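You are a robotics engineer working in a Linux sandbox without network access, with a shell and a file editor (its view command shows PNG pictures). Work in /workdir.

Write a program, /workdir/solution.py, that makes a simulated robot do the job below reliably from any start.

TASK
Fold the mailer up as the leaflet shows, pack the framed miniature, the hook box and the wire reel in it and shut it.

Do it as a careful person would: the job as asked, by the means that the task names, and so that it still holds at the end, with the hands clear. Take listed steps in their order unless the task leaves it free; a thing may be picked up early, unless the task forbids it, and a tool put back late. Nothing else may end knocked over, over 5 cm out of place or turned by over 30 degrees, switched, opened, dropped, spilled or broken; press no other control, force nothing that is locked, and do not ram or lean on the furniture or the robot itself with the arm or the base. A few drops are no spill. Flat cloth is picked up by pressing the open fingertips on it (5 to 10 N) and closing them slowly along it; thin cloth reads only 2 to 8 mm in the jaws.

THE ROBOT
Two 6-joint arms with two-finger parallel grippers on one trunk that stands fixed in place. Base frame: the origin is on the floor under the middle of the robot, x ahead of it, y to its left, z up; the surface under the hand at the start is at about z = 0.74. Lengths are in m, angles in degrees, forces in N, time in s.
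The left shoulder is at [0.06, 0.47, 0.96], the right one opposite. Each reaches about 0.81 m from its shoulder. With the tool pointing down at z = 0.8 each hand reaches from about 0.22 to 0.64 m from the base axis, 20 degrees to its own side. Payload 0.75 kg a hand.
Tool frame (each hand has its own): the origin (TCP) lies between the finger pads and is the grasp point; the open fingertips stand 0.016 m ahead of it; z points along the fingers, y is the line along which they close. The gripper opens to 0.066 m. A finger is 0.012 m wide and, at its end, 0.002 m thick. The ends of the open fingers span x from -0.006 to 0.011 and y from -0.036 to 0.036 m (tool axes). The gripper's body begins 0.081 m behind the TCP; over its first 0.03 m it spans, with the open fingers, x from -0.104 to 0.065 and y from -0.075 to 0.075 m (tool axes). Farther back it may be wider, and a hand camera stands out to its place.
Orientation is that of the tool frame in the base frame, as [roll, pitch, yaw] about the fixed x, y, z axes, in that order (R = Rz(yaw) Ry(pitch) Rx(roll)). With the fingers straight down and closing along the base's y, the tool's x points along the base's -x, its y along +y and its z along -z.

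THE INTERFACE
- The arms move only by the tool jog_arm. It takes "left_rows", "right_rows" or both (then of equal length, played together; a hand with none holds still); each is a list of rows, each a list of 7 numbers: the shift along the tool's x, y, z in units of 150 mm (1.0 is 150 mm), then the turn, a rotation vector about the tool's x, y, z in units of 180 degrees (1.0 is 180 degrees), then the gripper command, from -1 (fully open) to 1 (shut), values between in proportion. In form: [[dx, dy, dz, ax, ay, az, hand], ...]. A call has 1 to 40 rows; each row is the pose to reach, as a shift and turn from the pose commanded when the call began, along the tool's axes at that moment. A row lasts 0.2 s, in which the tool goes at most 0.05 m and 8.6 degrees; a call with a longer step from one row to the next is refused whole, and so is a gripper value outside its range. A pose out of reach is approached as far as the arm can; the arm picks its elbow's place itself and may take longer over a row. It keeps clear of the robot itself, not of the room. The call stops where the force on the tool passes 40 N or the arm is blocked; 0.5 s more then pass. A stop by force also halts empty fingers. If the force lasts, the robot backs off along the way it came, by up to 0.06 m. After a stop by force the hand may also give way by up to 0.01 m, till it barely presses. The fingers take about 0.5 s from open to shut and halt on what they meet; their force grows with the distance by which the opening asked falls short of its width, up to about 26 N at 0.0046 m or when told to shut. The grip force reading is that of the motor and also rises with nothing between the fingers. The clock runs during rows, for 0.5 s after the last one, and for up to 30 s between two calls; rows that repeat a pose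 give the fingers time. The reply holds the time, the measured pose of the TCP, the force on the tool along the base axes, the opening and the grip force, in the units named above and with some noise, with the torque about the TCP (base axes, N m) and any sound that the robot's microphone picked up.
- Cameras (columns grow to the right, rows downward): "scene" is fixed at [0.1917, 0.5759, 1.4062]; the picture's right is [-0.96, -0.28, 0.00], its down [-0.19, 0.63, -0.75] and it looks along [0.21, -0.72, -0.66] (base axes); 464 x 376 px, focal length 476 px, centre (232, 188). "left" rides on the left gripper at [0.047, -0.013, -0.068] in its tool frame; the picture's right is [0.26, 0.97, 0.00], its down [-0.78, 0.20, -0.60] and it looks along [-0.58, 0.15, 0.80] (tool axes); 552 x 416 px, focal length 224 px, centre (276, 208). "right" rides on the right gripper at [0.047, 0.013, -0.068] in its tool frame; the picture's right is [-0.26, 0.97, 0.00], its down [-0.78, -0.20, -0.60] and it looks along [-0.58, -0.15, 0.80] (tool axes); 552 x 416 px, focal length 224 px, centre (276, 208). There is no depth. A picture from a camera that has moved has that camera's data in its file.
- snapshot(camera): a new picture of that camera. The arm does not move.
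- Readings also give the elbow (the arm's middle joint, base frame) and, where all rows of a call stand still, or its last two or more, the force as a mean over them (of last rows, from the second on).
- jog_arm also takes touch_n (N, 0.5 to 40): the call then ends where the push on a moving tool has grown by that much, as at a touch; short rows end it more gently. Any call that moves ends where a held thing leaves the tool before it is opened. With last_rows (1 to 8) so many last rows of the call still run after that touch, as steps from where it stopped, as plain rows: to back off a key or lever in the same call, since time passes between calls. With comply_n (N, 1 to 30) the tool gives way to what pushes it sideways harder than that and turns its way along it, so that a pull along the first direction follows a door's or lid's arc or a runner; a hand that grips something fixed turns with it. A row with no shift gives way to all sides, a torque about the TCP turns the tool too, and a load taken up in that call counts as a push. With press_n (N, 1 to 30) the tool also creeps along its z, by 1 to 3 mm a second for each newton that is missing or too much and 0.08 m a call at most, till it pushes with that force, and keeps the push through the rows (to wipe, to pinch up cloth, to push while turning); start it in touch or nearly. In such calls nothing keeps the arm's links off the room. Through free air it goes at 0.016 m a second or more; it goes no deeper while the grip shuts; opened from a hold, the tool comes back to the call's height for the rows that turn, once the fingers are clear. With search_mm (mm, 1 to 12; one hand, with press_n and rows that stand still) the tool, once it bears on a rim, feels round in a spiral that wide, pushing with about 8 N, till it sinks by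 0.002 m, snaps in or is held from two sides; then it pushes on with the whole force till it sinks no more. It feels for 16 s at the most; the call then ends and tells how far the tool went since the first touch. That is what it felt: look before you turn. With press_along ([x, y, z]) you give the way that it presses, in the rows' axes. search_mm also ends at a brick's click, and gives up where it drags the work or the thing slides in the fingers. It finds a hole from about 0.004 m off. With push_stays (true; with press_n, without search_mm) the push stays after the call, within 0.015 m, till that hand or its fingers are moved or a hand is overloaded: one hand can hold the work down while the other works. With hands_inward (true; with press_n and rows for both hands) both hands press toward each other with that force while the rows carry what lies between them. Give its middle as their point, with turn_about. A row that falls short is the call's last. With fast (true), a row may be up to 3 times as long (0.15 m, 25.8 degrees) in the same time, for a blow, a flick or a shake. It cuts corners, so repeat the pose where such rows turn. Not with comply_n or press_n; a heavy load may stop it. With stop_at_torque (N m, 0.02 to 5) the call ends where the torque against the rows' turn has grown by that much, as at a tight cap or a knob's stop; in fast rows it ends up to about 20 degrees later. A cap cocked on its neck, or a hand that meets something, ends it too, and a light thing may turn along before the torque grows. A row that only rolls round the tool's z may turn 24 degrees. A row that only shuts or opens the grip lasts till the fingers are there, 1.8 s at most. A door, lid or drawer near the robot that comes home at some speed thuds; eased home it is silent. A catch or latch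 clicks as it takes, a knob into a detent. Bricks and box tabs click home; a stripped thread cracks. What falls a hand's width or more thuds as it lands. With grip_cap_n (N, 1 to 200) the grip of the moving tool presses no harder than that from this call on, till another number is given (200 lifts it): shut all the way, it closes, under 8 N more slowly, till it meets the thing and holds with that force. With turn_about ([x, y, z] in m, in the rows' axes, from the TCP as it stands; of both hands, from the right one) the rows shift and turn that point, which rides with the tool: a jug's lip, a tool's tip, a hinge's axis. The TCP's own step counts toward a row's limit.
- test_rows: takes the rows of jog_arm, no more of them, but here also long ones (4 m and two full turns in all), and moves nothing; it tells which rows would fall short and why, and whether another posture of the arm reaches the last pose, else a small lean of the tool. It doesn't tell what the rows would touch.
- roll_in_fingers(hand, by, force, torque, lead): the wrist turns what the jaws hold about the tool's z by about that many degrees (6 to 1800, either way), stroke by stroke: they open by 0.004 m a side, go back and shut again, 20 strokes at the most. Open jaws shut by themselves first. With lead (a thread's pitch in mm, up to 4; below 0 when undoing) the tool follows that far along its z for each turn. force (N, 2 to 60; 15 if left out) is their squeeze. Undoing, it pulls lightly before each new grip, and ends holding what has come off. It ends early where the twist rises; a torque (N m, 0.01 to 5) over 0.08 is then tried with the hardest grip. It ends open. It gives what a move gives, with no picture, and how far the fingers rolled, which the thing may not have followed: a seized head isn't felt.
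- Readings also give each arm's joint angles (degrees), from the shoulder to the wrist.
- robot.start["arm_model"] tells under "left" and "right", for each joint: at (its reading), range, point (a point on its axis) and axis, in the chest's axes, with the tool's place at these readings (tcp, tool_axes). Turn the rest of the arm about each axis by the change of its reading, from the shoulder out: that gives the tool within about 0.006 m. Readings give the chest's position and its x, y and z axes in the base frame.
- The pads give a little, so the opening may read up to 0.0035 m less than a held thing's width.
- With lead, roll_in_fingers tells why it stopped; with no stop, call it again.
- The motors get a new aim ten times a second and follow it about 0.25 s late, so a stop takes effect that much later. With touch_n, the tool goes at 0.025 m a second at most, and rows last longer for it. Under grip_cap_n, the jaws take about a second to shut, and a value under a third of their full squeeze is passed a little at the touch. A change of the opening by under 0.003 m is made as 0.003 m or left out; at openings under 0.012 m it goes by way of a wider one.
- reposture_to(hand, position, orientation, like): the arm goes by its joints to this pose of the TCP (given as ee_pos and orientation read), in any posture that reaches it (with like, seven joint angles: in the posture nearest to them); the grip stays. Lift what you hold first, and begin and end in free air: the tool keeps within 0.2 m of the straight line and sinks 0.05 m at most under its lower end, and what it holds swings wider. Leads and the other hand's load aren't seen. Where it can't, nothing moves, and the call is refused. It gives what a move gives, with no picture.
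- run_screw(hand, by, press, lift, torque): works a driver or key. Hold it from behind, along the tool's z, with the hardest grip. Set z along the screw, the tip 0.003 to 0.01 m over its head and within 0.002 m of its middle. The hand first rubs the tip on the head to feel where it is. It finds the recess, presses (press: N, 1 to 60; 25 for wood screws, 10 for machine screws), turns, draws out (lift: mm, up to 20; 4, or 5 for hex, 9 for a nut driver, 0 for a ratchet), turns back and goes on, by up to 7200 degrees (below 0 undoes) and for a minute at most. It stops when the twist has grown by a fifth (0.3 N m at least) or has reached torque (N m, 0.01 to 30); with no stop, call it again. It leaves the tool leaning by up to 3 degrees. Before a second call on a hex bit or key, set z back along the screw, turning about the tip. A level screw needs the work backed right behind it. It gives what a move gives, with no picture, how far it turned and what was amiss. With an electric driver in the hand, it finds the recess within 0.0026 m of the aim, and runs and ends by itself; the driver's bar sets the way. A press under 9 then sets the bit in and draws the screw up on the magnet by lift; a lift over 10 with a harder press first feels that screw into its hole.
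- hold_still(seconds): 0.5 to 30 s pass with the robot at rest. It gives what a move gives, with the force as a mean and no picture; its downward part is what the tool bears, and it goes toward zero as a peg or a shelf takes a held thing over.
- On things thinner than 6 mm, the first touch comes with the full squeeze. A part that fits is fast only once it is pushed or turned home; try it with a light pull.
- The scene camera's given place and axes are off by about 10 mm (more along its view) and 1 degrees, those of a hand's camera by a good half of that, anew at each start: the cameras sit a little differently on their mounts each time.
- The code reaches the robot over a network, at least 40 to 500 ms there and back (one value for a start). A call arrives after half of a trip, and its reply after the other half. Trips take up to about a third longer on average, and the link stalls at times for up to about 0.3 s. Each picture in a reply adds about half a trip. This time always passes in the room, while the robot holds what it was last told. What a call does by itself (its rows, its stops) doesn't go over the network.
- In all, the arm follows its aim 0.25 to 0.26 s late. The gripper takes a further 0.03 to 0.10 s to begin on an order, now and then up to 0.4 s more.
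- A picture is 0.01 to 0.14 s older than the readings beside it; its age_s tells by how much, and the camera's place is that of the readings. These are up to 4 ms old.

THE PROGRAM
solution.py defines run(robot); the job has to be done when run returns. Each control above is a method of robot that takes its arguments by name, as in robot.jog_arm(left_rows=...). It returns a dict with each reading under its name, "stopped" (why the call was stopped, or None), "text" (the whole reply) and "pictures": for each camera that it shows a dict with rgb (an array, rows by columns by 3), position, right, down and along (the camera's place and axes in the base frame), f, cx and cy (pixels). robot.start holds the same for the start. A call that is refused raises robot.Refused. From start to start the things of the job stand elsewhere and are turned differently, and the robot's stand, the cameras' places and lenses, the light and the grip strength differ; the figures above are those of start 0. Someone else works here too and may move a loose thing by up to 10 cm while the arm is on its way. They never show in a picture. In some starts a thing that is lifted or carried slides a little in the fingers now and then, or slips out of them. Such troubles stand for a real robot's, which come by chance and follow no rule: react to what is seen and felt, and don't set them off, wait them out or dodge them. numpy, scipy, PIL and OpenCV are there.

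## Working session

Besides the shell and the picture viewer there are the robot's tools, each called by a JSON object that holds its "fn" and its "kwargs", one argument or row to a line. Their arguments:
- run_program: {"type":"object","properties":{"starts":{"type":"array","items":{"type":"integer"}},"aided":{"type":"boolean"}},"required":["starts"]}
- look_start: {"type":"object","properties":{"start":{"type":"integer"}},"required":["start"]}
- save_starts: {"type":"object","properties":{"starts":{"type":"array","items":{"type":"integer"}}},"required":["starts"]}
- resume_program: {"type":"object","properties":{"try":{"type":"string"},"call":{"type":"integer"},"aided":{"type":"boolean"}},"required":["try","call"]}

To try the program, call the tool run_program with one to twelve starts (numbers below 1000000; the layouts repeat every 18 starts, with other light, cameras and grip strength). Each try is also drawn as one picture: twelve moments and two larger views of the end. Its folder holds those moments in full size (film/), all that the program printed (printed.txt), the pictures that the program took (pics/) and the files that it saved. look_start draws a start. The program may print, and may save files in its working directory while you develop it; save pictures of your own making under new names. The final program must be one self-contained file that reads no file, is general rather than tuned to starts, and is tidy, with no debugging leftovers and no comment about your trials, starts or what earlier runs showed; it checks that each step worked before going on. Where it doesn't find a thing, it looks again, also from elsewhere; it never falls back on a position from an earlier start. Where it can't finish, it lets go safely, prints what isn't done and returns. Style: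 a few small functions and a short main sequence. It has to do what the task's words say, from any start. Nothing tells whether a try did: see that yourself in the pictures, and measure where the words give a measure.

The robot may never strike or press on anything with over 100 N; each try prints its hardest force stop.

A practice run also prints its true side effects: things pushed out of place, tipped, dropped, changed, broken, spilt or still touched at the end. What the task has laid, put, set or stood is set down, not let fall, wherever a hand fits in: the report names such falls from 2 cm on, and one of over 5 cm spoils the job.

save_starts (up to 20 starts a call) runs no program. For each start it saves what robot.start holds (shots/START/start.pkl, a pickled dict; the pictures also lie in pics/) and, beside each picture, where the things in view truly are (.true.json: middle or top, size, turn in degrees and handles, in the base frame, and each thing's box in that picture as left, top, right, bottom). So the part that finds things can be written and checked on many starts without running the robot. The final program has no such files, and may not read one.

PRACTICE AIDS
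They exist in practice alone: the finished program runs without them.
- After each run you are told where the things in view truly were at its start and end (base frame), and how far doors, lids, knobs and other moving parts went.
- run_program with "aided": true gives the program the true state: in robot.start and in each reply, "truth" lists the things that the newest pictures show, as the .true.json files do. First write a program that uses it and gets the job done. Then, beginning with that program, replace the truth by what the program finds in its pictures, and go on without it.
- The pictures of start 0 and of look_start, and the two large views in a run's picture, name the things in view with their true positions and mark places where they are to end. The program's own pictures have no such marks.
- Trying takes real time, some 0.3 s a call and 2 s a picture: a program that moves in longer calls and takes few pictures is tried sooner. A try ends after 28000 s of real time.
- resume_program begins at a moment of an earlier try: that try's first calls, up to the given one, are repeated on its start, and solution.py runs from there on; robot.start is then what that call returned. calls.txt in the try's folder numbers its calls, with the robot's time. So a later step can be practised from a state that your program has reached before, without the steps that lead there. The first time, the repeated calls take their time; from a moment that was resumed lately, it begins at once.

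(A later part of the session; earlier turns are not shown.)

```bash
cd /workdir && cat src/p1.py
```

```text
"""Fold a roll-end mailer, pack three things in it and shut it.

Unless said otherwise, lengths are in mm and angles in degrees, in the mailer's frame: the origin lies on
the table under the middle of its base, x points toward the lid, y to the left and z up.
"""
from collections import namedtuple
from contextlib import contextmanager
from functools import cached_property
from itertools import chain

import cv2
import numpy as np
from scipy.spatial.transform import Rotation

X, Y, Z = np.eye(3)
TABLE, TABLE_FRONT = 740.0, 260
CARD = 3.0
WORK_SPOT = (365, -15, 0)  # x, y and yaw in the base frame at which both arms reach all of the mailer


class Trouble(Exception):
    """A step did not work."""


# ---------------------------------------------------------------- geometry

def vec(*values):
    return np.array(values, float)


def unit(v):
    return np.asarray(v, float) / np.linalg.norm(v)


def rot(axis, angle):
    return cv2.Rodrigues(unit(axis) * np.radians(angle))[0]


def polar(radius, angle):
    return radius * vec(np.cos(np.radians(angle)), np.sin(np.radians(angle)))


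def placed(spot):
    """Axes and origin, in the base frame, of a frame that lies on the table at (x, y, yaw)."""
    return rot(Z, spot[2]), vec(spot[0], spot[1], TABLE)


# ---------------------------------------------------------------- the blank

Panel = namedtuple('Panel', 'parent pivot axis outline')
SIDE_NAME = {1: 'left', -1: 'right'}
BASE_X, EAR_Y, WALL_Y, LID_Y = 54.0, 100.0, 99.7, 92.0
LID_HINGE, LID_LENGTH, WALL_HEIGHT = vec(54, 0, 65.1), 104.4, 66.0


def make_panels():
    """Each panel of the flat blank with its parent, its hinge and its outline (anticlockwise)."""
    def both(half):
        return half + [(x, -y) for x, y in half[::-1]]

    ear = [(56, 100), (56, 144), (60, 148), (100, 148), (113, 124), (114.5, 100)]
    wing = [(118, 92), (122, 105), (130, 117), (145, 132), (165, 146), (196, 146), (214, 92)]
    table = {'base': (None, (54, 0), (0, 1), both([(-54, 103.2), (54, 103.2)])),
             'front': ('base', (-54, 0), (0, 1), both([(-116.5, 100), (-54, 100)])),
             'back': ('base', (54, 0), (0, -1), both([(54, 100), (117.6, 100)])),
             'lid': ('back', (117.6, 0), (0, -1), both([(117.6, 92), (222, 92)])),
             'tuck': ('lid', (222, 0), (0, -1), both([(222, 89), (261, 89), (270, 86.6), (276.6, 80), (279, 71)]))}
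    for s, side in SIDE_NAME.items():
        for name, parent, y, points in (
                ('outer wall', 'base', 103.2, [(-54.5, 103.2), (-54.5, 166.3), (54.5, 166.3), (54.5, 103.2)]),
                ('wall top', side + ' outer wall', 166.3, [(-51, 166.3), (-51, 173.2), (51, 173.2), (51, 166.3)]),
                ('inner wall', side + ' wall top', 173.2, [(-51, 173.2), (-48, 234), (48, 234), (51, 173.2)]),
                ('front ear', 'front', 100, [(-x, y) for x, y in ear]),
                ('back ear', 'back', 100, ear),
                ('wing', 'lid', 92, wing)):
            table[f'{side} {name}'] = (parent, (0, s * y), (s, 0), [(x, s * y) for x, y in points])
    panels = {}
    for name, (parent, pivot, axis, points) in table.items():
        q = np.array(points, 'f4')
        q = q if cv2.contourArea(q, True) > 0 else q[::-1]
        panels[name] = Panel(parent, vec(*pivot, 0), vec(*axis, 0), np.c_[q, np.zeros(len(q))])
    return panels


PANELS = make_panels()


def panel_frames(angles):
    """For each panel, the turn and shift that take it from the flat blank to its place."""
    frames = {None: (np.eye(3), Z * CARD / 2)}
    for name, panel in PANELS.items():
        turn, (R, t) = rot(panel.axis, angles.get(name, 0.0)), frames[panel.parent]
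        frames[name] = R @ turn, t + R @ (panel.pivot - turn @ panel.pivot)
    del frames[None]
    return frames


# ---------------------------------------------------------------- the arms

UPPER, FORE, HAND, KINK = 305.9, 300.0, 199.7, np.radians(11.31)
TIP = vec(3, 0, 16)
OPEN = 66.0
DOWN = np.diag([-1.0, 1, -1])
GIVE = np.radians([0.6, 0.2, 0.27, 0.9, 0.55, 1.0]) / 1000
# How much is unknown: joint offsets, bend for each N m, shoulder shift, camera shift and turn, edge blur.
ARM_SPREAD = np.r_[0.7, 1, 1, 3, 3, 3, [0.6] * 6, 0.5, 0.5, 1.5, [6] * 3, [0.6] * 3, 0.5]
Way = namedtuple('Way', 'p R gap force', defaults=(None, None, (0, 0, 0)))


def about_y(a):
    return np.array([[np.cos(a), 0, np.sin(a)], [0, 1, 0], [-np.sin(a), 0, np.cos(a)]])


def about_z(a):
    return np.array([[np.cos(a), -np.sin(a), 0], [np.sin(a), np.cos(a), 0], [0, 0, 1]])


def links(q):
    """Points (from the shoulder) and axes of the six joints, and the tool's axes, at joint angles in radians."""
    waist = about_z(q[0])
    fore = waist @ about_y(q[1] + q[2])
    rolled = fore @ about_z(q[3])
    tool = rolled @ about_y(q[4]) @ about_z(q[5])
    elbow = UPPER * (waist @ about_y(q[1] + KINK))[:, 2]
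    wrist = elbow + FORE * fore[:, 2]
    points = np.array([0 * Z, 0 * Z, elbow, wrist, wrist, wrist])
    return points, np.array([Z, waist[:, 1], waist[:, 1], fore[:, 2], rolled[:, 1], tool[:, 2]]), tool


def forward(side, q):
    points, _, tool = links(q)
    return vec(60, 470 * side, 960) + points[3] + HAND * tool[:, 2], tool


def inverse(side, p, R):
    w = p - HAND * R[:, 2] - vec(60, 470 * side, 960)
    d = min(np.linalg.norm(w), UPPER + FORE - 0.001)
    waist, slope = np.arctan2(w[1], w[0]), np.arctan2(np.hypot(w[0], w[1]), w[2])
    upper = slope - np.arccos((UPPER ** 2 + d * d - FORE ** 2) / (2 * UPPER * d)) - KINK
    fore = slope + np.arccos((FORE ** 2 + d * d - UPPER ** 2) / (2 * FORE * d))
    M = (about_z(waist) @ about_y(fore)).T @ R
    return vec(waist, upper, fore - upper, np.arctan2(M[1, 2], M[0, 2]), np.arccos(np.clip(M[2, 2], -1, 1)),
               np.arctan2(M[2, 1], -M[2, 0]))


def loads(q):
    """Torque of the arm's weight on each joint, in N m."""
    points, axes, tool = links(q)
    elbow, wrist = points[2:4]
    mass = vec(0.79, 0.73, 0.115, 0.6)
    middles = np.array([0.68 * elbow, elbow + 190 * axes[3], wrist + 47 * axes[5], wrist + tool @ vec(-20, 0, 105)])
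    moments = np.array([mass[k:] @ (middles[k:] - point) for k, point in zip((0, 0, 1, 2, 2, 3), points)])
    return 0.00981 * (moments[:, 0] * axes[:, 1] - moments[:, 1] * axes[:, 0])


def joint_room(q):
    """How far the joints are from their limits and from a straight wrist."""
    q = np.degrees(q)
    return min(70 - q[1], q[2] - 10, 126 - q[4], q[4] - 3, 175 - abs(q[3]), 175 - abs(q[5]))


def fractions(n, ease):
    """Shares of a way in n steps; easing out keeps the soft joints from swinging past its end."""
    return np.r_[1:n, n - vec(0.45, 0.15, 0) if ease else n] / n


def camera_pose(picture):
    axes = np.c_[picture['right'], picture['down'], picture['along']]
    return 1000 * vec(*picture['position']), Rotation.from_matrix(axes).as_matrix()


class Arm:
    """Moves the point between the fingertips, allowing for the joints' offsets, sag, friction and give."""

    def __init__(self, job, side):
        self.job, self.side, self.name = job, side, SIDE_NAME[side]
        self.read(job.robot.start)
        (p, R), (eye, axes) = self.seen, camera_pose(job.robot.start['pictures'][self.name])
        self.mount = R.T @ (eye - p), R.T @ axes
        self.calibrate(0 * ARM_SPREAD)
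        self.rebase()
        self.goal, self.gap, self.push = self.q, OPEN, np.zeros(3)

    def calibrate(self, values):
        offset, bend, self.shift, lens_shift, lens_turn, self.blur = np.split(values, [6, 12, 15, 18, 21])
        self.offset, self.bend = np.radians([offset, bend])
        self.lens = self.mount[0] + lens_shift, cv2.Rodrigues(np.radians(lens_turn))[0] @ self.mount[1]

    def read(self, reply):
        self.seen = (1000 * vec(*reply[self.name + '_ee_pos']),
                     Rotation.from_euler('xyz', reply[self.name + '_orientation'], degrees=True).as_matrix())
        self.q = inverse(self.side, *self.seen)
        self.width = 1000 * reply[self.name + '_width']
        self.force = vec(*reply[self.name + '_ft_force'])

    def rebase(self):
        """Take it that the arm is told to stay where it is."""
        self.aim, self.way = self.q, np.zeros(6)
        self.told = self.order(self.q)

    def order(self, q):
        """The pose to ask for so that the joints come to rest at q."""
        torque = loads(q)
        sag = vec(0, 0.2, -0.25, 0, -0.05, 0) + torque * [0, 0.129, 0.245, 0.7, 0.45, 0]
        friction = vec(0.28, 0.11, 0.3, 0.15, 0.17, 0.27) + abs(torque) * [0, 0.09, 0.065, 0, 0, 0]
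        return forward(self.side, q + np.radians(self.way * friction - sag))

    def pose(self, q=None):
        """Where the fingertips are at these joint readings."""
        q = self.q if q is None else q
        p, R = forward(self.side, q + self.offset + self.bend * loads(q))
        return self.in_frame(p + R @ TIP - self.shift, R)

    def joints(self, p, R, force=(0, 0, 0)):
        """Joint readings at which the fingertips are at p and push with that force."""
        axes, origin = placed(self.job.spot)
        q = inverse(self.side, axes @ (p - R @ TIP) + origin + self.shift, axes @ R)
        points, joint_axes, tool = links(q)
        levers = np.cross(joint_axes, points[3] + tool @ (TIP + HAND * Z) - points)
        return q - self.offset - self.bend * loads(q) + GIVE * (levers @ axes @ force)

    def hand(self, tilt=0, lean=0, spin=0):
        """Fingers down and closing along y, then spun, with the wrist tilted to its own side and leant to the front."""
        return rot(Y, -lean) @ rot(X, -self.side * tilt) @ DOWN @ rot(Z, spin)

    def lean_to_reach(self, p, tilt, least=0, spin=0):
        """The least lean with which the arm reaches p with ease."""
        leans = range(least, 31, 2)
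        return next((k for k in leans if self.joints(p, self.hand(tilt, k, spin))[1] < np.radians(63)), leans[-1])

    def go(self, *ways, step=25):
        """Straight lines through the waypoints; a waypoint keeps the last turn and gap unless it gives new ones."""
        last, rows = Way(*self.pose(self.goal), self.gap, self.push), []
        for count, way in enumerate((Way(*way) for way in ways), 1):
            way = Way(vec(*way.p), last.R if way.R is None else way.R, last.gap if way.gap is None else way.gap,
                      vec(*way.force))
            turn = cv2.Rodrigues(last.R.T @ way.R)[0].ravel()
            n = int(max((np.linalg.norm(way.p - last.p) + 40 * np.linalg.norm(turn)) / step,
                        np.linalg.norm(way.force - last.force) / 3, np.degrees(np.linalg.norm(turn)) / 6) - 0.001) + 1
            for t in fractions(n, count == len(ways) and np.linalg.norm(way.p - last.p) > 9 * n):
                rows.append((self.joints(last.p + t * (way.p - last.p), last.R @ cv2.Rodrigues(t * turn)[0],
                                         last.force + t * (way.force - last.force)), way.gap))
            last = way
        self.goal, self.gap, self.push = self.joints(last.p, last.R), last.gap, last.force
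        self.play(rows)

    def travel(self, p, R, gap=None):
        """Through free air, by the joints."""
        start, self.goal = self.aim, self.joints(vec(*p), R)
        self.gap, self.push = self.gap if gap is None else gap, np.zeros(3)
        path = [forward(self.side, start + (self.goal - start) * t) for t in np.linspace(0, 1, 11)]
        worst = max(max(np.linalg.norm(b[0] - a[0]) / 28, np.linalg.norm(b[1] - a[1]) / 0.15) for a, b in zip(path, path[1:]))
        n = int(10 * worst) + 1
        self.play([(start + (self.goal - start) * t, self.gap) for t in fractions(n, True)])

    def jaws(self, gap):
        self.gap = gap
        self.play([(self.aim, gap)])

    def play(self, rows):
        """Send rows of joint angles and gaps; carry on where the robot only stops because card gave way in the jaws."""
        while rows:
            before, (p0, R0), coded = (self.aim, self.told), self.told, []
            for q, gap in rows[:40]:
                self.way = np.clip(self.way + (q - self.aim) / np.radians(0.04), -1, 1)
                self.aim, self.told = q, self.order(q)
                turn = cv2.Rodrigues(R0.T @ self.told[1])[0].ravel()
                coded.append(np.r_[R0.T @ (self.told[0] - p0) / 150, turn / np.pi, 1 - 2 * gap / OPEN].round(7).tolist())
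            try:
                reply = self.job.call('jog_arm', **{self.name + '_rows': coded})
            except self.job.robot.Refused as refusal:
                self.aim, self.told = before
                self.goal = self.aim
                raise Trouble(f'the {self.name} arm refused a move: {refusal}')
            stop = reply['stopped']
            if stop:
                self.job.recover(self)
                if 'left the tool' not in stop:
                    self.goal, self.push = self.q, np.zeros(3)
                    raise Trouble(f'the {self.name} arm was stopped: {stop}')
                rows = rows[int(stop.split('row ')[1].split()[0]) - 1:]
                continue
            rows = rows[40:]
            if 'out of reach' in reply['text']:
                goal, failed = self.goal, self.push.any() or np.linalg.norm(self.pose()[0] - self.pose(self.aim)[0]) > 10
                self.settle()
                if failed:
                    raise Trouble(f'the {self.name} arm does not reach')
                self.goal = goal

    def settle(self):
        """In free air: make sure of the pose that the robot holds as commanded."""
        self.rebase()
        self.goal, self.push = self.q, np.zeros(3)
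        try:
            self.job.call('reposture_to', hand=self.name, position=(self.told[0] / 1000).tolist(),
                          orientation=Rotation.from_matrix(self.told[1]).as_euler('xyz', degrees=True).tolist())
        except self.job.robot.Refused:
            pass

    def in_frame(self, p, R=np.eye(3)):
        """A pose of the base frame in the mailer's frame."""
        axes, origin = placed(self.job.spot)
        return axes.T @ (p - origin), axes.T @ R

    def lag(self):
        return self.pose()[0] - self.pose(self.goal)[0]

    def draw_back(self, distance=80, gap=None):
        """Let go and back off along the fingers."""
        p, R = self.pose(self.goal)
        self.go((p, R))
        if gap is not None:
            self.jaws(gap)
        self.go((p - distance * R[:, 2], R), step=15)

    def park(self):
        """Up, and out to this arm's own side, where its camera has the mailer in view."""
        p, R = self.pose(self.goal)
        self.go((p, R), (vec(p[0], p[1], max(p[2], 130)), R))
        home = vec(-55, 200 * self.side, 175)
        self.travel(home, self.hand(24, self.lean_to_reach(home, 24, 4)), OPEN)
        if np.linalg.norm(self.lag()) > 3:
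            self.settle()


class Job:
    """The robot, and what is known of the mailer."""

    def __init__(self, robot):
        self.robot, self.heard, self.things, self.creased, self.packed = robot, '', {}, set(), set()
        self.table, self.room, self.random = None, None, np.random.default_rng(1)
        self.spot, self.angles, self.expected = vec(*WORK_SPOT), dict.fromkeys(PANELS, 0.0), {}
        self.arms = self.left, self.right = Arm(self, 1), Arm(self, -1)
        for arm in self.arms:
            arm.settle()

    def call(self, control, **arguments):
        reply = getattr(self.robot, control)(**arguments)
        for arm in self.arms:
            arm.read(reply)
        self.heard += ' '.join(line for line in reply['text'].splitlines() if 'heard' in line)
        return reply

    def wait(self, seconds):
        self.call('hold_still', seconds=seconds)

    def other(self, arm):
        return self.left if arm is self.right else self.right

    def recover(self, stopped):
        """A stop takes the push off both arms: give it back to the one that holds the work."""
        for arm in self.arms:
            arm.rebase()
        holder = self.other(stopped)
        if holder.push.any():
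            force, holder.push = holder.push, np.zeros(3)
            holder.go((*holder.pose(holder.goal), None, force))
```

```bash
cd /workdir && cat src/p2.py
```

```text
# ---------------------------------------------------------------- seeing

def rim(outline):
    """Points about 5 mm apart on an anticlockwise outline, and the outward normal at each."""
    points, normals = [], []
    for a, b in zip(outline, np.roll(outline, -1, 0)):
        n = max(1, round(np.linalg.norm(b - a) / 5))
        points += [a + (b - a) * (i + 0.5) / n for i in range(n)]
        normals += [np.cross(unit(b - a), Z)] * n
    return np.array(points), np.array(normals)


RIMS = {name: rim(panel.outline) for name, panel in PANELS.items()}


def slab(spot, points, normals, thickness, R, t):
    """A flat piece in the base frame: its rim points, their normals, and the way from them to one face."""
    axes, origin = placed(spot)
    R = axes @ R
    return np.array([points @ R.T + axes @ t + origin, normals @ R.T, 0 * points + thickness / 2 * R[:, 2]])


def mailer_slabs(spot, angles):
    return [slab(spot, *RIMS[name], CARD, *frame) for name, frame in panel_frames(angles).items()]


def balanced(rgb):
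    """The picture without its colour cast, judged by the green table, and with overexposed card made warm again."""
    blown = rgb[..., 0] > 250
    pixels = cv2.resize(rgb, None, fx=0.25, fy=0.25, interpolation=cv2.INTER_AREA).reshape(-1, 3)
    felt = pixels[(pixels[:, 1] > 1.05 * pixels[:, ::2].max(1)) & (pixels[:, 1] > 60)]
    if len(felt) > 200:
        rgb = rgb * np.float32(vec(0.318, 0.377, 0.305) / np.median(felt / felt.sum(1)[:, None], 0))
    blown &= abs(rgb[..., 2] / (rgb[..., 1] + 1) - 0.74) < 0.09
    return np.maximum(rgb, (blown * rgb[..., 2])[..., None] * np.float32([1.58, 1.34, 1]))


class View:
    """A picture from a hand camera."""

    def __init__(self, arm, picture):
        self.arm, self.f, self.middle = arm, picture['f'], vec(picture['cx'], picture['cy']) - 0.5
        eye, axes = camera_pose(picture)
        R = axes @ arm.mount[1].T
        self.q = inverse(arm.side, eye - R @ arm.mount[0], R)
        self.loads, self.rgb = loads(self.q), balanced(picture['rgb'].astype('f4'))
        self.place()

    def place(self):
        """Work out where the camera was, by the arm's present calibration."""
        arm = self.arm
        p, R = forward(arm.side, self.q + arm.offset + arm.bend * self.loads)
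        self.eye, self.axes = p - arm.shift + R @ arm.lens[0], R @ arm.lens[1]

    def depth(self, points):
        return (points - self.eye) @ self.axes[:, 2]

    def project(self, points):
        local = (points - self.eye) @ self.axes
        return local[:, :2] / np.maximum(local[:, 2:], 1) * self.f + self.middle

    def on_plane(self, pixels, height):
        rays = np.c_[(pixels - self.middle) / self.f, np.ones(len(pixels))] @ self.axes.T
        return self.eye + rays * (TABLE + height - self.eye[2]) / np.minimum(rays[:, 2:], -0.05)

    def silhouette(self, slabs, shrink=1):
        mask = np.zeros(np.array(self.rgb.shape[:2]) // shrink, 'u1')
        for points, _, half in slabs:
            corners = np.vstack([points + half, points - half])
            pixels = self.project(corners[self.depth(corners) > 15])
            if len(pixels) > 2:
                cv2.fillConvexPoly(mask, cv2.convexHull(np.int32(((pixels + 0.5) / shrink - 0.5) * 16)), 1, shift=4)
        return mask

    @cached_property
    def colours(self):
        """For each kind of surface, the pixels that may show it."""
        soft = cv2.GaussianBlur(self.rgb, (0, 0), 1)
        total = soft.sum(2) + 10
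        red, green, blue = np.moveaxis(soft, 2, 0) / total
        ruddy, yellow, dark = red - green, green - blue, total < 0.36 * np.percentile(total, 70)
        kinds = {'table': (ruddy < -0.025) & (yellow > 0.025) & (yellow < 0.13),
                 'card': 2 * ruddy + yellow > 0.15,
                 'framed miniature': (ruddy > -0.025) & (ruddy < 0.5 * yellow) & (yellow > 0.14) | (total > 560) & (abs(ruddy) < 0.025),
                 'hook box': (ruddy + yellow < -0.08) & (yellow < -0.03),
                 'wire reel': (ruddy > 0.08) & (yellow < 0.45 * ruddy)}
        return {kind: pixels & ~dark for kind, pixels in kinds.items()} | {'dark': dark}

    @cached_property
    def card_votes(self):
        """At half size: above zero on card, below on what lies behind it, zero on the fingers and on the brown floor."""
        votes = np.select([self.colours[kind] for kind in ('dark', 'card', 'table')], [0, 1, -1], -0.5).astype('f4')
        votes = cv2.resize(votes, None, fx=0.5, fy=0.5, interpolation=cv2.INTER_AREA)
        pixels = 2 * np.argwhere(votes > 0)[:, ::-1]
        votes[votes > 0] *= self.on_plane(pixels, 0)[:, 0] > TABLE_FRONT
        return votes

    def find_edges(self, slabs, reach):
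        """Pair the slabs' visible outline with edges in the picture: rim index, face, pixel and normal of each pair."""
        points, normals, half = np.concatenate(slabs, 1)
        pixels = self.project(points)
        along = self.project(points + np.cross(normals, half) / np.linalg.norm(half, axis=1)[:, None]) - pixels
        across = along[:, ::-1] * [1, -1] / (np.linalg.norm(along, axis=1)[:, None] + 1e-9)
        out, face = (np.sign(np.sum((self.project(points + d) - pixels) * across, 1))[:, None] for d in (normals, half))
        across, face = across * out, face * out
        pixels, mask = self.project(points + face * half), self.silhouette(slabs)
        inside = (self.depth(points) > 30) & np.all((pixels > 6) & (pixels < np.array(mask.shape[::-1]) - 7), 1)
        index = np.flatnonzero(inside)
        for offset in (2, 5):
            index = index[mask[tuple(np.int32(pixels[index] + offset * across[index] + 0.5).T[::-1])] == 0]
        if not len(index):
            return index, face[index], pixels[index], across[index]
        pixels, across, steps = pixels[index], across[index], np.arange(-reach - 3, reach + 3.1, 0.5)
        lines = [(pixels + k * across[:, ::-1] * [1, -1])[:, None] + steps[:, None] * across[:, None] for k in (-1, 0, 1)]
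        profile = sum(cv2.remap(self.rgb, line.astype('f4'), None, cv2.INTER_LINEAR, borderMode=cv2.BORDER_REPLICATE)
                      for line in lines) / 3
        signal, fits = card_step(profile)
        drop = sum(signal[:, 6 - k:-6 - k] - signal[:, 6 + k:k - 6] for k in (1, 2, 3)) / 3
        before, at, after = drop[:, :-2], drop[:, 1:-1], drop[:, 2:]
        merit = np.where(fits[:, 1:-1] & (at >= before) & (at > after) & (at > 5), at / (1 + (steps[7:-7] / reach) ** 2), 0)
        best = np.arange(len(index)), merit.argmax(1)
        shift = steps[7:-7][best[1]] + (before - after)[best] / 4 / np.minimum((before + after - 2 * at)[best], -1e-6)
        good = merit[best] > 0
        return index[good], face[index[good]], (pixels + shift[:, None] * across)[good], across[good]


def card_step(profile):
    """Card is warmer in colour than the table and the leaflet, and these are not as dark as the fingers."""
    signal, total = profile @ vec(1, -0.6, -0.4), profile.sum(2) + 10
    warmth = signal / total
    inner, outer = np.s_[:, :-12], np.s_[:, 12:]
    return signal, (warmth[inner] - warmth[outer] > 0.045) & (warmth[inner] > 0.03) & (total[outer] > 0.3 * total[inner])


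def fit(views, shape, start, spread, reaches, extra=lambda: []):
    """Adjust the values that shape() turns into slabs till their outline lies on the pictures' edges.

    Gives the values and the number of rim points that then lie on an edge.
    """
    def misfit(values):
        points, _, half = np.concatenate(shape(values), 1)
        return np.concatenate([np.sum((view.project(points[i] + face * half[i]) - pixels) * across, 1) + view.arm.blur
                               for view, (i, face, pixels, across) in zip(views, pairs)] + [extra()])

    values = start
    for reach in reaches:
        slabs = shape(values)
        pairs = [view.find_edges(slabs, reach) for view in views]
        miss = left = misfit(values)
        slope = np.array([(misfit(values + nudge / 100) - miss) * 100 for nudge in np.diag(spread)])
        for scale in reach * vec(1, 0.5, 0.3, 0.2, 0.2, 0.2):
            weighed = slope / (1 + (left / scale) ** 2)
            change = -np.linalg.solve(weighed @ slope.T + np.eye(len(start)), weighed @ miss + (values - start) / spread)
            left = miss + change @ slope
        values = values + change * spread
    return values, np.sum(abs(misfit(values)) < 1)


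def climb(score, values, steps, scales):
    """Pattern search for the highest score; gives the score and the values."""
    best = score(values)
    for scale in scales:
        moved = True
        while moved:
            moved = False
            for move in scale * np.vstack([np.diag(steps), -np.diag(steps)]):
                trial = score(values + move)
                if trial > best:
                    best, values, moved = trial, values + move, True
    return best, values


def snap(arm):
    arm.job.wait(0.5)
    return View(arm, arm.job.robot.snapshot(camera=arm.name)['pictures'][arm.name])


def cover(views, spot, angles):
    """How well the mailer's silhouette covers the card in these pictures."""
    slabs = mailer_slabs(spot, angles)
    return sum(np.sum(view.card_votes * view.silhouette(slabs, 2)) for view in views)


def search_mailer(views, spot, angles):
    """Roughly where the mailer is, even if far from that spot; the leaflet's drawings lie beyond the search."""
    def score(spot):
        return cover(views, spot, angles) if np.all(abs(spot - WORK_SPOT) < (150, 250, 70)) else -np.inf

    return max((climb(score, spot + turn * Z, vec(4, 4, 1.5), (8, 4, 2, 1)) for turn in (0, -30, 30)), key=lambda r: r[0])[1]


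def fit_mailer(views, spot, angles, expected):
    """The spot, the bends and the support that pictures give, if the expected bends may or may not have come about."""
    changed = list(expected)

    def search(start):
        def score(values):
            return cover(views, values[:3], angles | dict(zip(changed, values[3:]))) - np.sum(abs(values - start) / steps) * 4

        steps = np.r_[1, 1, 0.5, [4] * len(changed)]
        return climb(score, start, steps, (8, 4, 2, 1))

    starts = [np.r_[spot, [guess[name] for name in changed]] for guess in (expected, angles)[:1 + bool(expected)]]
    values = max(map(search, starts), key=lambda r: r[0])[1]
    bent = changed + [name for name in PANELS if angles[name] and name not in changed]
    start = np.r_[values, [angles[name] for name in bent[len(changed):]]]
    spread = np.r_[2, 2, 1, [3] * len(changed), [1] * (len(bent) - len(changed))]
    values, support = fit(views, lambda values: mailer_slabs(values[:3], angles | dict(zip(bent, values[3:]))), start, spread,
                          (8, 5, 3, 3))
    return values[:3], angles | dict(zip(bent, values[3:])), support


def lies_on_lid(view):
    """Whether the half-folded blank has rocked over backward."""
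    job = view.arm.job
    angles = job.angles | job.expected

    def score(base):
        return climb(lambda spot: cover([view], spot, angles | {'base': base}), job.spot, vec(2, 2, 1), (4, 2, 1))[0]

    return 15 < angles['back'] < 60 and not job.other(view.arm).push.any() and score(angles['back']) > score(0)


def more_views(arm):
    """Ever more pictures of the mailer, from the parking place on; lid and wing show well only from the side and from above."""
    views = [snap(arm)]
    if lies_on_lid(views[0]):
        hold_base(arm, -10, 165)
        let_go(arm)
        views = [snap(arm)]
    for x, y, z, tilt, lean, spin in ((0, 230, 175, 15, 10, 90), (-15, 110, 230, 5, 20, 0)):
        if 'lid' not in arm.job.expected:
            yield views
        arm.travel(vec(x, y * arm.side, z), arm.hand(tilt, lean, spin * arm.side), OPEN)
        views.append(snap(arm))
        arm.park()
    yield views


def look(arm):
    """Bring the mailer's spot and bends up to date; if they don't fit, search widely, and doubt every bend."""
    job = arm.job
    for views in more_views(arm):
        for wide in False, True:
            spot = search_mailer(views, job.spot, job.angles | job.expected) if wide else job.spot
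            doubted = {name: angle for name, angle in job.angles.items() if angle and wide and len(views) > 1}
            spot, angles, support = fit_mailer(views, spot, job.angles, doubted | job.expected)
            if support >= 45 + 60 * len(views):
                job.spot, job.angles, job.expected = spot, angles, {}
                return
    raise Trouble('the mailer is not in sight')


# ---------------------------------------------------------------- calibration

FINGERTIP_CORNERS = np.array([[8, -33, 16], [-2.2, -33, 16], [8, 33, 16], [-2.2, 33, 16]])


def fingertip_pixels(arm, view):
    local = (FINGERTIP_CORNERS - arm.lens[0]) @ arm.lens[1]
    return local[:, :2] / local[:, 2:] * view.f + view.middle


def calibration_poses(arm, count=14):
    """Varied poses, like those of the work, from which the camera sees the flat blank."""
    random, poses, (axes, origin) = arm.job.random, [], placed(arm.job.spot)
    for _ in range(4000):
        spin = np.linspace(-50, 130, count)[len(poses)] + random.uniform(-25, 25)
        R = arm.hand(random.uniform(0, 50), random.uniform(-15, 35), spin * arm.side)
        sight = R @ vec(-0.3, 0.05 * arm.side, 0.95)
        target = vec(30, 30 * arm.side, 0) + random.normal(0, 25, 3) * [1, 1, 0]
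        p = target - sight * random.uniform(160, 300) + R @ (TIP - arm.lens[0])
        q, forwards = arm.joints(p, R), [(axes @ (p - d * R[:, 2]) + origin)[0] for d in (0, 135)]
        if sight[2] < -0.55 and p[2] > 60 and p[0] < 130 and min(forwards) > 260 and joint_room(q) > 8 and abs(q[3]) < 2.1:
            poses.append((p, R))
            if len(poses) == count:
                return poses
    raise Trouble('the blank lies out of reach')


def overview(arm):
    """Pictures of this arm's side of the table; the hand ends well clear of the mailer."""
    for x, y, lean, spin in ((500, 270, 5, 0), (480, 320, 0, -70), (330, 330, 0, 0), (400, 400, 0, 20)):
        arm.travel(*arm.in_frame(vec(x, y * arm.side, TABLE + 210), arm.hand(10, lean, spin * arm.side)), OPEN)
        yield snap(arm)


def find_fingertips(views):
    """The pixels of FINGERTIP_CORNERS: the dark fingers are all that the pictures have in common."""
    grey = cv2.GaussianBlur(np.percentile([view.rgb.mean(2) for view in views], 60, 0).astype('f4'), (0, 0), 0.7)
    level = np.mean(np.percentile(grey[100:300], (10, 60)))
    near = np.ones((9, 9))
    level = np.where(cv2.morphologyEx(np.uint8(grey < level), cv2.MORPH_GRADIENT, near),
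                     (cv2.dilate(grey, near) + cv2.erode(grey, near)) / 2, level)
    dark = np.uint8(cv2.resize(grey - level, None, fx=4, fy=4) < 0)
    dark[:, dark.shape[1] // 2] = 0  # the gripper's rail may join the fingers
    labels = cv2.connectedComponents(cv2.morphologyEx(dark, cv2.MORPH_OPEN, near))[1]
    corners = []
    for side, columns in ((1, np.s_[:480]), (-1, np.s_[-480:])):
        finger_mask = np.uint8(labels == np.bincount(labels[800:1520, columns].ravel())[1:].argmax() + 1)
        contour = max(cv2.findContours(finger_mask, cv2.RETR_EXTERNAL, cv2.CHAIN_APPROX_NONE)[0], key=len)
        contour = (contour[::4 * side, 0] + 0.5) / 4 - 0.5
        contour = np.roll(contour, 90 - np.argmax(contour @ [0.6 * side, -0.8]), 0)
        knee = 40 + np.argmax(abs((contour[40:90] - contour[90]) @ ((contour[40] - contour[90])[::-1] * [1, -1])))
        lines = []
        for stretch in contour[95:135], contour[knee + 3:87], contour[knee - 40:knee - 3]:
            du, dv, u, v = cv2.fitLine(stretch.astype('f4'), cv2.DIST_HUBER, 0, 0.01, 0.01).ravel()
            lines.append(np.cross([u, v, 1], [u + du, v + dv, 1]))
        corners += [np.cross(line, lines[1]) for line in lines[::2]]
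    return np.array([corner[:2] / corner[2] for corner in corners])


def align(arm, views, spot):
    """A rough start for calibrate: the blank's spot and the wrist's offsets by which its silhouettes fit best."""
    def errors(wrist):
        return np.r_[0, 0, 0, wrist, 0 * ARM_SPREAD[6:]]

    def score(values):
        arm.calibrate(errors(values[3:]))
        for view in views:
            view.place()
        return cover(views, values[:3], {})

    values = climb(score, np.r_[spot, 0, 0, 0], vec(4, 4, 1.5, 0.7, 0.7, 0.7), (6, 3, 1.5, 0.7))[1]
    return np.r_[values[:3], errors(values[3:])]


def calibrate(views, tips, start, reaches):
    """Fit the blank's spot and the errors of the arms in tips, which gives each one's fingertip pixels."""
    def shape(values):
        for arm, own in zip(tips, values[3:].reshape(len(tips), -1)):
            arm.calibrate(own)
        for view in views:
            view.place()
        return [slab(values[:3], *RIMS[name], CARD, np.eye(3), Z * CARD / 2) for name in PANELS]

    def extra():
        return np.repeat([fingertip_pixels(arm, views[0]) - pixels for arm, pixels in tips.items()], 20)

    return fit(views, shape, start, np.r_[50, 50, 10, np.tile(ARM_SPREAD, len(tips))], reaches, extra=extra)


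# ---------------------------------------------------------------- finding things

def oblong(length, width):
    return np.array([[1, 1, 0], [-1, 1, 0], [-1, -1, 0], [1, -1, 0]]) * vec(length, width, 0) / 2


# A thing is gripped across its y. The lean keeps the hand clear of lid and front wall at the thing's place in the box.
Thing = namedtuple('Thing', 'outline width height place lean')
THINGS = {'framed miniature': Thing(oblong(84, 58), 58, 16, (3, 34), 17),
          'hook box': Thing(oblong(38, 55), 55, 17, (31, -35), 30),
          'wire reel': Thing(np.array([[*polar(22, a), 0] for a in range(0, 360, 10)]), 44, 17, (-17, -38), 3)}


def thing_slabs(name, spot):
    thing = THINGS[name]
    return [slab(spot, *rim(thing.outline), thing.height, np.eye(3), Z * thing.height / 2)]


def patches(view, name):
    """The outlines of the largest patches of a thing's colour; by glare and shade, parts of it may have the card's."""
    for pixels in view.colours[name], view.colours[name] | view.colours['card']:
        mask = cv2.morphologyEx(np.uint8(pixels), cv2.MORPH_CLOSE, np.ones((5, 5)))
        yield from sorted(cv2.findContours(mask, cv2.RETR_EXTERNAL, cv2.CHAIN_APPROX_NONE)[0], key=len)[-8:]


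def spot_thing(view, name):
    """Where the thing lies on the table, if this picture shows all of it."""
    thing, colours, found = THINGS[name], view.colours, []
    for patch in patches(view, name):
        points = view.on_plane(patch[:, 0], thing.height)
        middle, size, yaw = cv2.minAreaRect(points[:, :2].astype('f4'))
        share = size[0] * size[1] / cv2.contourArea(thing.outline[:, :2].astype('f4'))
        on_table = room_at(view.arm.job.room, placed((*middle, 0))[1][None])[0] > 0
        if not (0.3 < share < 2.5 and on_table and np.linalg.norm(points[0] - view.eye) < 450):
            continue
        hull = cv2.fillConvexPoly(np.uint8(colours[name]), cv2.convexHull(patch), 1) > 0
        votes = np.select([hull, colours['dark'], colours['table']], [1, 0, -1], 0.2).astype('f4')
        score, spot = max((climb(lambda spot: np.sum(votes * view.silhouette(thing_slabs(name, spot))), vec(*middle, yaw + turn),
                                 vec(1, 1, 2), (4, 2, 1, 0.5)) for turn in (0, 90)), key=lambda r: r[0])
        inside = view.silhouette(thing_slabs(name, spot))
        ring = cv2.dilate(inside, np.ones((21, 21))) > cv2.dilate(inside, np.ones((11, 11)))
        alone = colours['table'][ring].mean() > 0.4 and (colours['card'] | colours[name])[ring].mean() < 0.2
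        whole = not inside[[0, -1]].any() and not inside[:, [0, -1]].any()
        if alone and whole and colours[name][inside > 0].mean() > 0.1:
            found.append((score / inside.sum(), spot))
    match, spot = max(found, key=lambda r: r[0], default=(0, None))
    return spot if match >= 0.6 else None


def seen_in_box(view, name):
    """Whether the thing's colour shows through the box's opening."""
    pixels = np.argwhere(cv2.erode(np.uint8(view.colours[name]), np.ones((3, 3))))[:, ::-1]
    axes, origin = placed(view.arm.job.spot)
    places = np.array([(view.on_plane(pixels, height) - origin) @ axes for height in (20, WALL_HEIGHT)])
    return np.all(abs(places) < (BASE_X, LID_Y, 99), (0, 2)).sum() > 40


CELL, MAP_CORNER = 4, vec(100, -700)


def paint(grid, slabs, margin, value):
    for points, normals, _ in slabs:
        cv2.fillPoly(grid, [np.int32(((points + margin * normals)[:, :2] - MAP_CORNER) / CELL + 0.5)[:, ::-1]], value)


def map_table(views, spot):
    """A grid over the base frame's x and y that marks the bare table, the air before it and the flat blank at that spot."""
    cells = np.stack(np.mgrid[:200, :350], 2) * CELL + MAP_CORNER
    points = np.c_[cells.reshape(-1, 2), np.full(200 * 350, TABLE)]
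    votes = np.zeros((200, 350), 'f4')
    for view in views:
        near = (view.depth(points) > 30) & (np.linalg.norm(points - view.eye, axis=1) < 3 * (view.eye[2] - TABLE))
        pixels = np.where(near[:, None], view.project(points), -9).reshape(200, 350, 2).astype('f4')
        bare = np.select([view.colours['dark'], view.colours['table']], [0, 1], -0.6).astype('f4')
        votes += cv2.remap(bare, pixels, None, cv2.INTER_NEAREST)
    free = np.uint8(votes > 0)
    paint(free, mailer_slabs(spot, {}), 12, 1)
    free[:(TABLE_FRONT + 20 - int(MAP_CORNER[0])) // CELL] = 1
    return cv2.medianBlur(free, 3)


def without_things(free):
    return cv2.morphologyEx(free, cv2.MORPH_CLOSE, np.ones((25, 25)))


def room_map(free):
    """For each cell, how far the nearest obstacle is; below zero inside one."""
    return CELL * (cv2.distanceTransform(free, cv2.DIST_L2, 5) - cv2.distanceTransform(1 - free, cv2.DIST_L2, 5))


def room_at(room, points):
    """The room round points of the base frame; there is more higher up, for the leaflet leans back."""
    cells = np.clip(np.int32((points[:, :2] - MAP_CORNER) / CELL + 0.5), 0, np.array(room.shape) - 1)
    return room[tuple(cells.T)] + 0.45 * (points[:, 2] - TABLE)
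```

```bash
cd /workdir && cat src/dev.py; cat res.sh lg.sh build.sh; cat v/e4.py | head -60
```

```text
# ================================================================ development harness
import pickle, sys, time, traceback, base64
np.set_printoptions(precision=1, suppress=True, linewidth=200)
def short(n):
    if not n.startswith('mailer '): return None
    n = n[7:].replace('lid wing', 'wing')
    return {'front wall': 'front', 'back wall': 'back', 'tuck flap': 'tuck'}.get(n, n)
def tiny(n): return n if ' ' not in n else n[0].upper() + {'outer wall': 'o', 'wall top': 't', 'inner wall': 'i', 'front ear': 'fe', 'back ear': 'be', 'wing': 'w'}[n.split(' ', 1)[1]]
def ints(v): return ','.join(str(int(round(x))) for x in v)
class Spy:
    def __init__(s, robot):
        s.r, s.start, s.Refused = robot, robot.start, robot.Refused
        s.n, s.job, s.angles, s.told, s.spots, s.toldspots, s.shots, s.clock = 0, None, {}, {}, {}, {}, [], robot.start['clock']
        open('log.txt', 'w'); s.log = open('log.txt', 'a', buffering=1); s.note(robot.start)
    def note(s, r):
        s.clock = r.get('clock', s.clock)
        for t in r.get('truth', []):
            if 'now' in t: s.angles[short(t['name'])] = t['now']
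            elif not short(t['name']): s.spots[t['name']] = vec(t['centre'][0] * 1000, t['centre'][1] * 1000, t['yaw'] + 90 * (t['name'] == 'mailer'), t['centre'][2] * 1000 - TABLE, t.get('tilt', 0))
    def changes(s):
        o = []
        for n, a in s.angles.items():
            if abs(a - s.told.get(n, 0)) > 1.5: o.append(f'{tiny(n)}={a:.0f}'); s.told[n] = a
        for n, p in s.spots.items():
            if abs(p - s.toldspots.get(n, 0 * p)).max() > 1.5:
                s.toldspots[n] = p
                if s.job: axes, origin = placed(s.job.spot); p = np.r_[(axes.T @ (vec(p[0], p[1], 0) - origin))[:2], p[2] - s.job.spot[2], p[3:]]
                o.append(f'{n[0].upper()}[{ints(p)}]')
        return ' '.join(o)
    def __getattr__(s, name):
        def call(**kw):
            f, who = sys._getframe(1), []
            while f:
                if f.f_code.co_name not in ('call', 'play', 'run', '<genexpr>', '<listcomp>', '<lambda>', 'stage') and f.f_globals is globals(): who.append(f.f_code.co_name)
                f = f.f_back
            who = '/'.join(who[:3][::-1])
            try: r = getattr(s.r, name)(**kw)
            except s.Refused as e:
                s.n += 1; s.log.write(f'{s.n} {who} REFUSED {e}\n'); raise
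            s.n += 1; s.note(r); o = ''
            if name == 'snapshot':
                c = kw['camera']
                s.shots.append(dict(n=s.n, cam=c, who=who, pic={k: v for k, v in r['pictures'][c].items() if k != 'rgb'}, angles=dict(s.angles), spots=dict(s.spots), seen=[t['name'] for t in r.get('truth', [])],
                                    belief=(s.job.spot.copy(), dict(s.job.angles), dict(s.job.things)), expected=dict(s.job.expected)))
                pickle.dump(s.shots, open('shots.pkl', 'wb'))
            elif s.job:
                for a in s.job.arms:
                    if a.name + '_rows' in kw or (name == 'hold_still' and kw['seconds'] > 0.6 and a.gap < 60):
                        a.read(r); o += f' {a.name[0].upper()}[{ints(a.pose()[0])}] e[{ints(a.lag())}] F[{ints(placed(s.job.spot)[0].T @ a.force)}] w{a.width:.0f}'
                        if joint_room(a.q) < 2: o += f' Q[{ints(np.degrees(a.q))}]'
                o += ''.join(' !' + l[:150] for l in r['text'].split('\n') if l.strip() and not l.startswith(('stops so far', 'clock', 'left_', 'right_', 'chest', 'left joints', 'right joints')))
            c = s.changes()
            if not (name == 'hold_still' and not o and not c): s.log.write(f'{s.n} t{s.clock:.0f} {who}{o} {c}\n')
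            return r
        return call
def say(job, *a):
    t = ' '.join(map(str, a)); job.robot.log.write('# ' + t + '\n')


# ---- truth-checked looks, stage saves
USE_TRUTH, RESUME, LAST = False, None, 99
def believed(job, spot):
    """a true spot in the frame that the calibration settled on"""
    (A, a), (B, b) = placed(job.frames[0]), placed(job.frames[1])
    return vec(*(B @ A.T @ (placed(spot)[1] - a) + b)[:2], spot[2] + job.frames[1][2] - job.frames[0][2])
real_look = look
def look(arm):
    job, spy = arm.job, arm.job.robot
    expected, before = dict(job.expected), dict(job.angles)
    spy.context = dict(expected=expected)
    if type(spy.r).__name__ == 'Fake':
        job.angles |= job.expected; job.expected = {}; return
    try: real_look(arm)
    except Trouble:
        if not USE_TRUTH: raise
        say(job, 'LOOK FAILED'); job.expected = {}
    if 'mailer' not in spy.spots: return
    true, seen = believed(job, spy.spots['mailer']), [short(n) for n in spy.shots[-1]['seen']]
    e = job.spot - true; bad = {n: (job.angles[n], spy.angles[n]) for n in seen if n in spy.angles and abs(job.angles[n] - spy.angles[n]) > 5}
    wrong = np.linalg.norm(e[:2]) > 3 or abs(e[2]) > 1.5
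    say(job, 'look err', e, *[f'{tiny(n)} {a:.0f}/{b:.0f}' for n, (a, b) in bad.items()], 'WRONG' * int(wrong))
    if USE_TRUTH:
        if wrong: job.spot = true
        for n in seen:
            if n in spy.angles and (n in expected or job.angles[n] or abs(spy.angles[n]) > 3): job.angles[n] = spy.angles[n]
        for n in expected:
            if n not in seen: job.angles[n] = expected[n]
real_in_box = things_in_box
def things_in_box(arm):
    found = real_in_box(arm); say(arm.job, 'in box', sorted(found)); return found
real_tipped = lies_on_lid
def lies_on_lid(view):
    r = real_tipped(view)
    if r: print('TIPPED')
    return r
def save(job, k):
    spy = job.robot; job.robot = None
    pickle.dump((spy.n, k, pickle.dumps(job.__dict__ | dict(arms=None, left=job.left.__dict__ | dict(job=None), right=job.right.__dict__ | dict(job=None))), spy.angles, spy.spots), open(f'stage{k}.pkl', 'wb')); job.robot = spy
def run(robot):
    spy = Spy(robot); first = 0
    pickle.dump(robot.start, open('start.pkl', 'wb'))
    if RESUME:
        n, first, state, spy.angles, spy.spots = pickle.loads(RESUME); state = pickle.loads(state); spy.n = n; spy.note(robot.start)
        job = Job.__new__(Job); job.__dict__.update(state); job.robot = spy
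        for h in 'left', 'right':
            arm = Arm.__new__(Arm); arm.__dict__.update(state[h]); arm.job = job; setattr(job, h, arm)
        job.arms = job.left, job.right
        if not hasattr(job, 'creased'): job.creased = set()
        if not hasattr(job, 'room'): job.room = room_map(without_things(job.table))
    else: job = Job(spy)
    spy.job = job
    for k, (name, step) in list(enumerate(STEPS.items()))[first:LAST + 1]:
        if k: save(job, k)
        say(job, '=====', k, name); t = time.process_time()
        for i in range(TRIES):
            try: step(job); break
            except Trouble as e:
                print(k, 'TROUBLE', e); hands_off(job)
        else: break
        if k == 0 and 'mailer' in spy.spots: job.frames = spy.spots['mailer'].copy(), job.spot.copy()
        say(job, 'state', *[f'{tiny(n)}={a:.0f}' for n, a in spy.angles.items() if abs(a) > 1], 'spot', job.spot, f'cpu {time.process_time() - t:.0f}')
    save(job, 99)
TRIES = 3
_print = print
def print(*a):
    _print(*a); open('log.txt', 'a').write('# PRINT ' + ' '.join(map(str, a)) + '\n')
#!/bin/bash
# res.sh RUN STAGE [LAST] [override.py]: build solution.py for a resume; prints the call number
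python3 - "$@" <<'P'
import sys,pickle
run,k=sys.argv[1:3]; b=open(f'/workdir/runs/{run}/stage{k}.pkl','rb').read()
import zlib,base64
o=f"import zlib\nRESUME=zlib.decompress(base64.b64decode({base64.b64encode(zlib.compress(b))!r}))\nLAST={sys.argv[3] if len(sys.argv)>3 else 99}\n"
if len(sys.argv)>4: o+=open(sys.argv[4]).read()
open('/workdir/v/res.py','w').write(o); print('call',pickle.loads(b)[0])
P
./build.sh src/dev.py v/res.py
#!/bin/bash
# lg.sh RUN FROM [TO]: log without the parking moves
sed -n "/===== $2/,/===== ${3:-99}/p" runs/$1/log.txt | grep -vE "^[0-9]+ t[0-9]+ [a-z_]+/park/(go|travel|settle)( [LR]\[[^ ]*\] e[^ ]* F[^ ]* w[0-9]+)? *$" | grep -vE "draw_back/(go|jaws) [LR][^ ]* e[^ ]* F[^ ]* w[0-9]+ *$" | grep -vE "/travel [LR][^ ]* e\[-?[0-3],-?[0-3],-?[0-3]\] F[^ ]* w[0-9]+ *$" | sed -E 's/^([0-9]+) t[0-9]+ ([a-z_<>]+\/)?/\1 /' | cut -c1-${W:-170}
#!/bin/bash
cat src/p1.py src/p2.py src/p3.py src/p4.py "$@" > solution.py
exec(open('/workdir/off.py').read())
ims=[]
for a in sys.argv[2:]:
    r,n=a.split(':'); job,S=load(r if '_' in r else '058_start'+r); s=[s for s in S if s['n']==int(n)][0]; v=getview(s); job.spot=s['belief'][0]
    if sys.argv[1]=='look':
        spot,ang,sup=fit_mailer([v],s['belief'][0],s['belief'][1],s['expected']); sl=mailer_slabs(spot,ang); ims.append(label(overlay(v,sl,v.find_edges(sl,3),1),a)); print(a,s['expected'],sup)
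        continue
    name=[n for n in THINGS if n[0]==sys.argv[1]][0]; sp=spot_thing(v,name); im=overlay(v,thing_slabs(name,sp) if sp is not None else [])
    c=v.colours; m=np.zeros_like(im); m[c['table']]=(0,120,0); m[c['card']]=(0,90,160); m[c[name]]=(255,255,255)
    ims+=[label(im,a),m]
sheet(ims,4 if sys.argv[1]!='look' else 3,sc=.62 if sys.argv[1]!='look' else .85)
```

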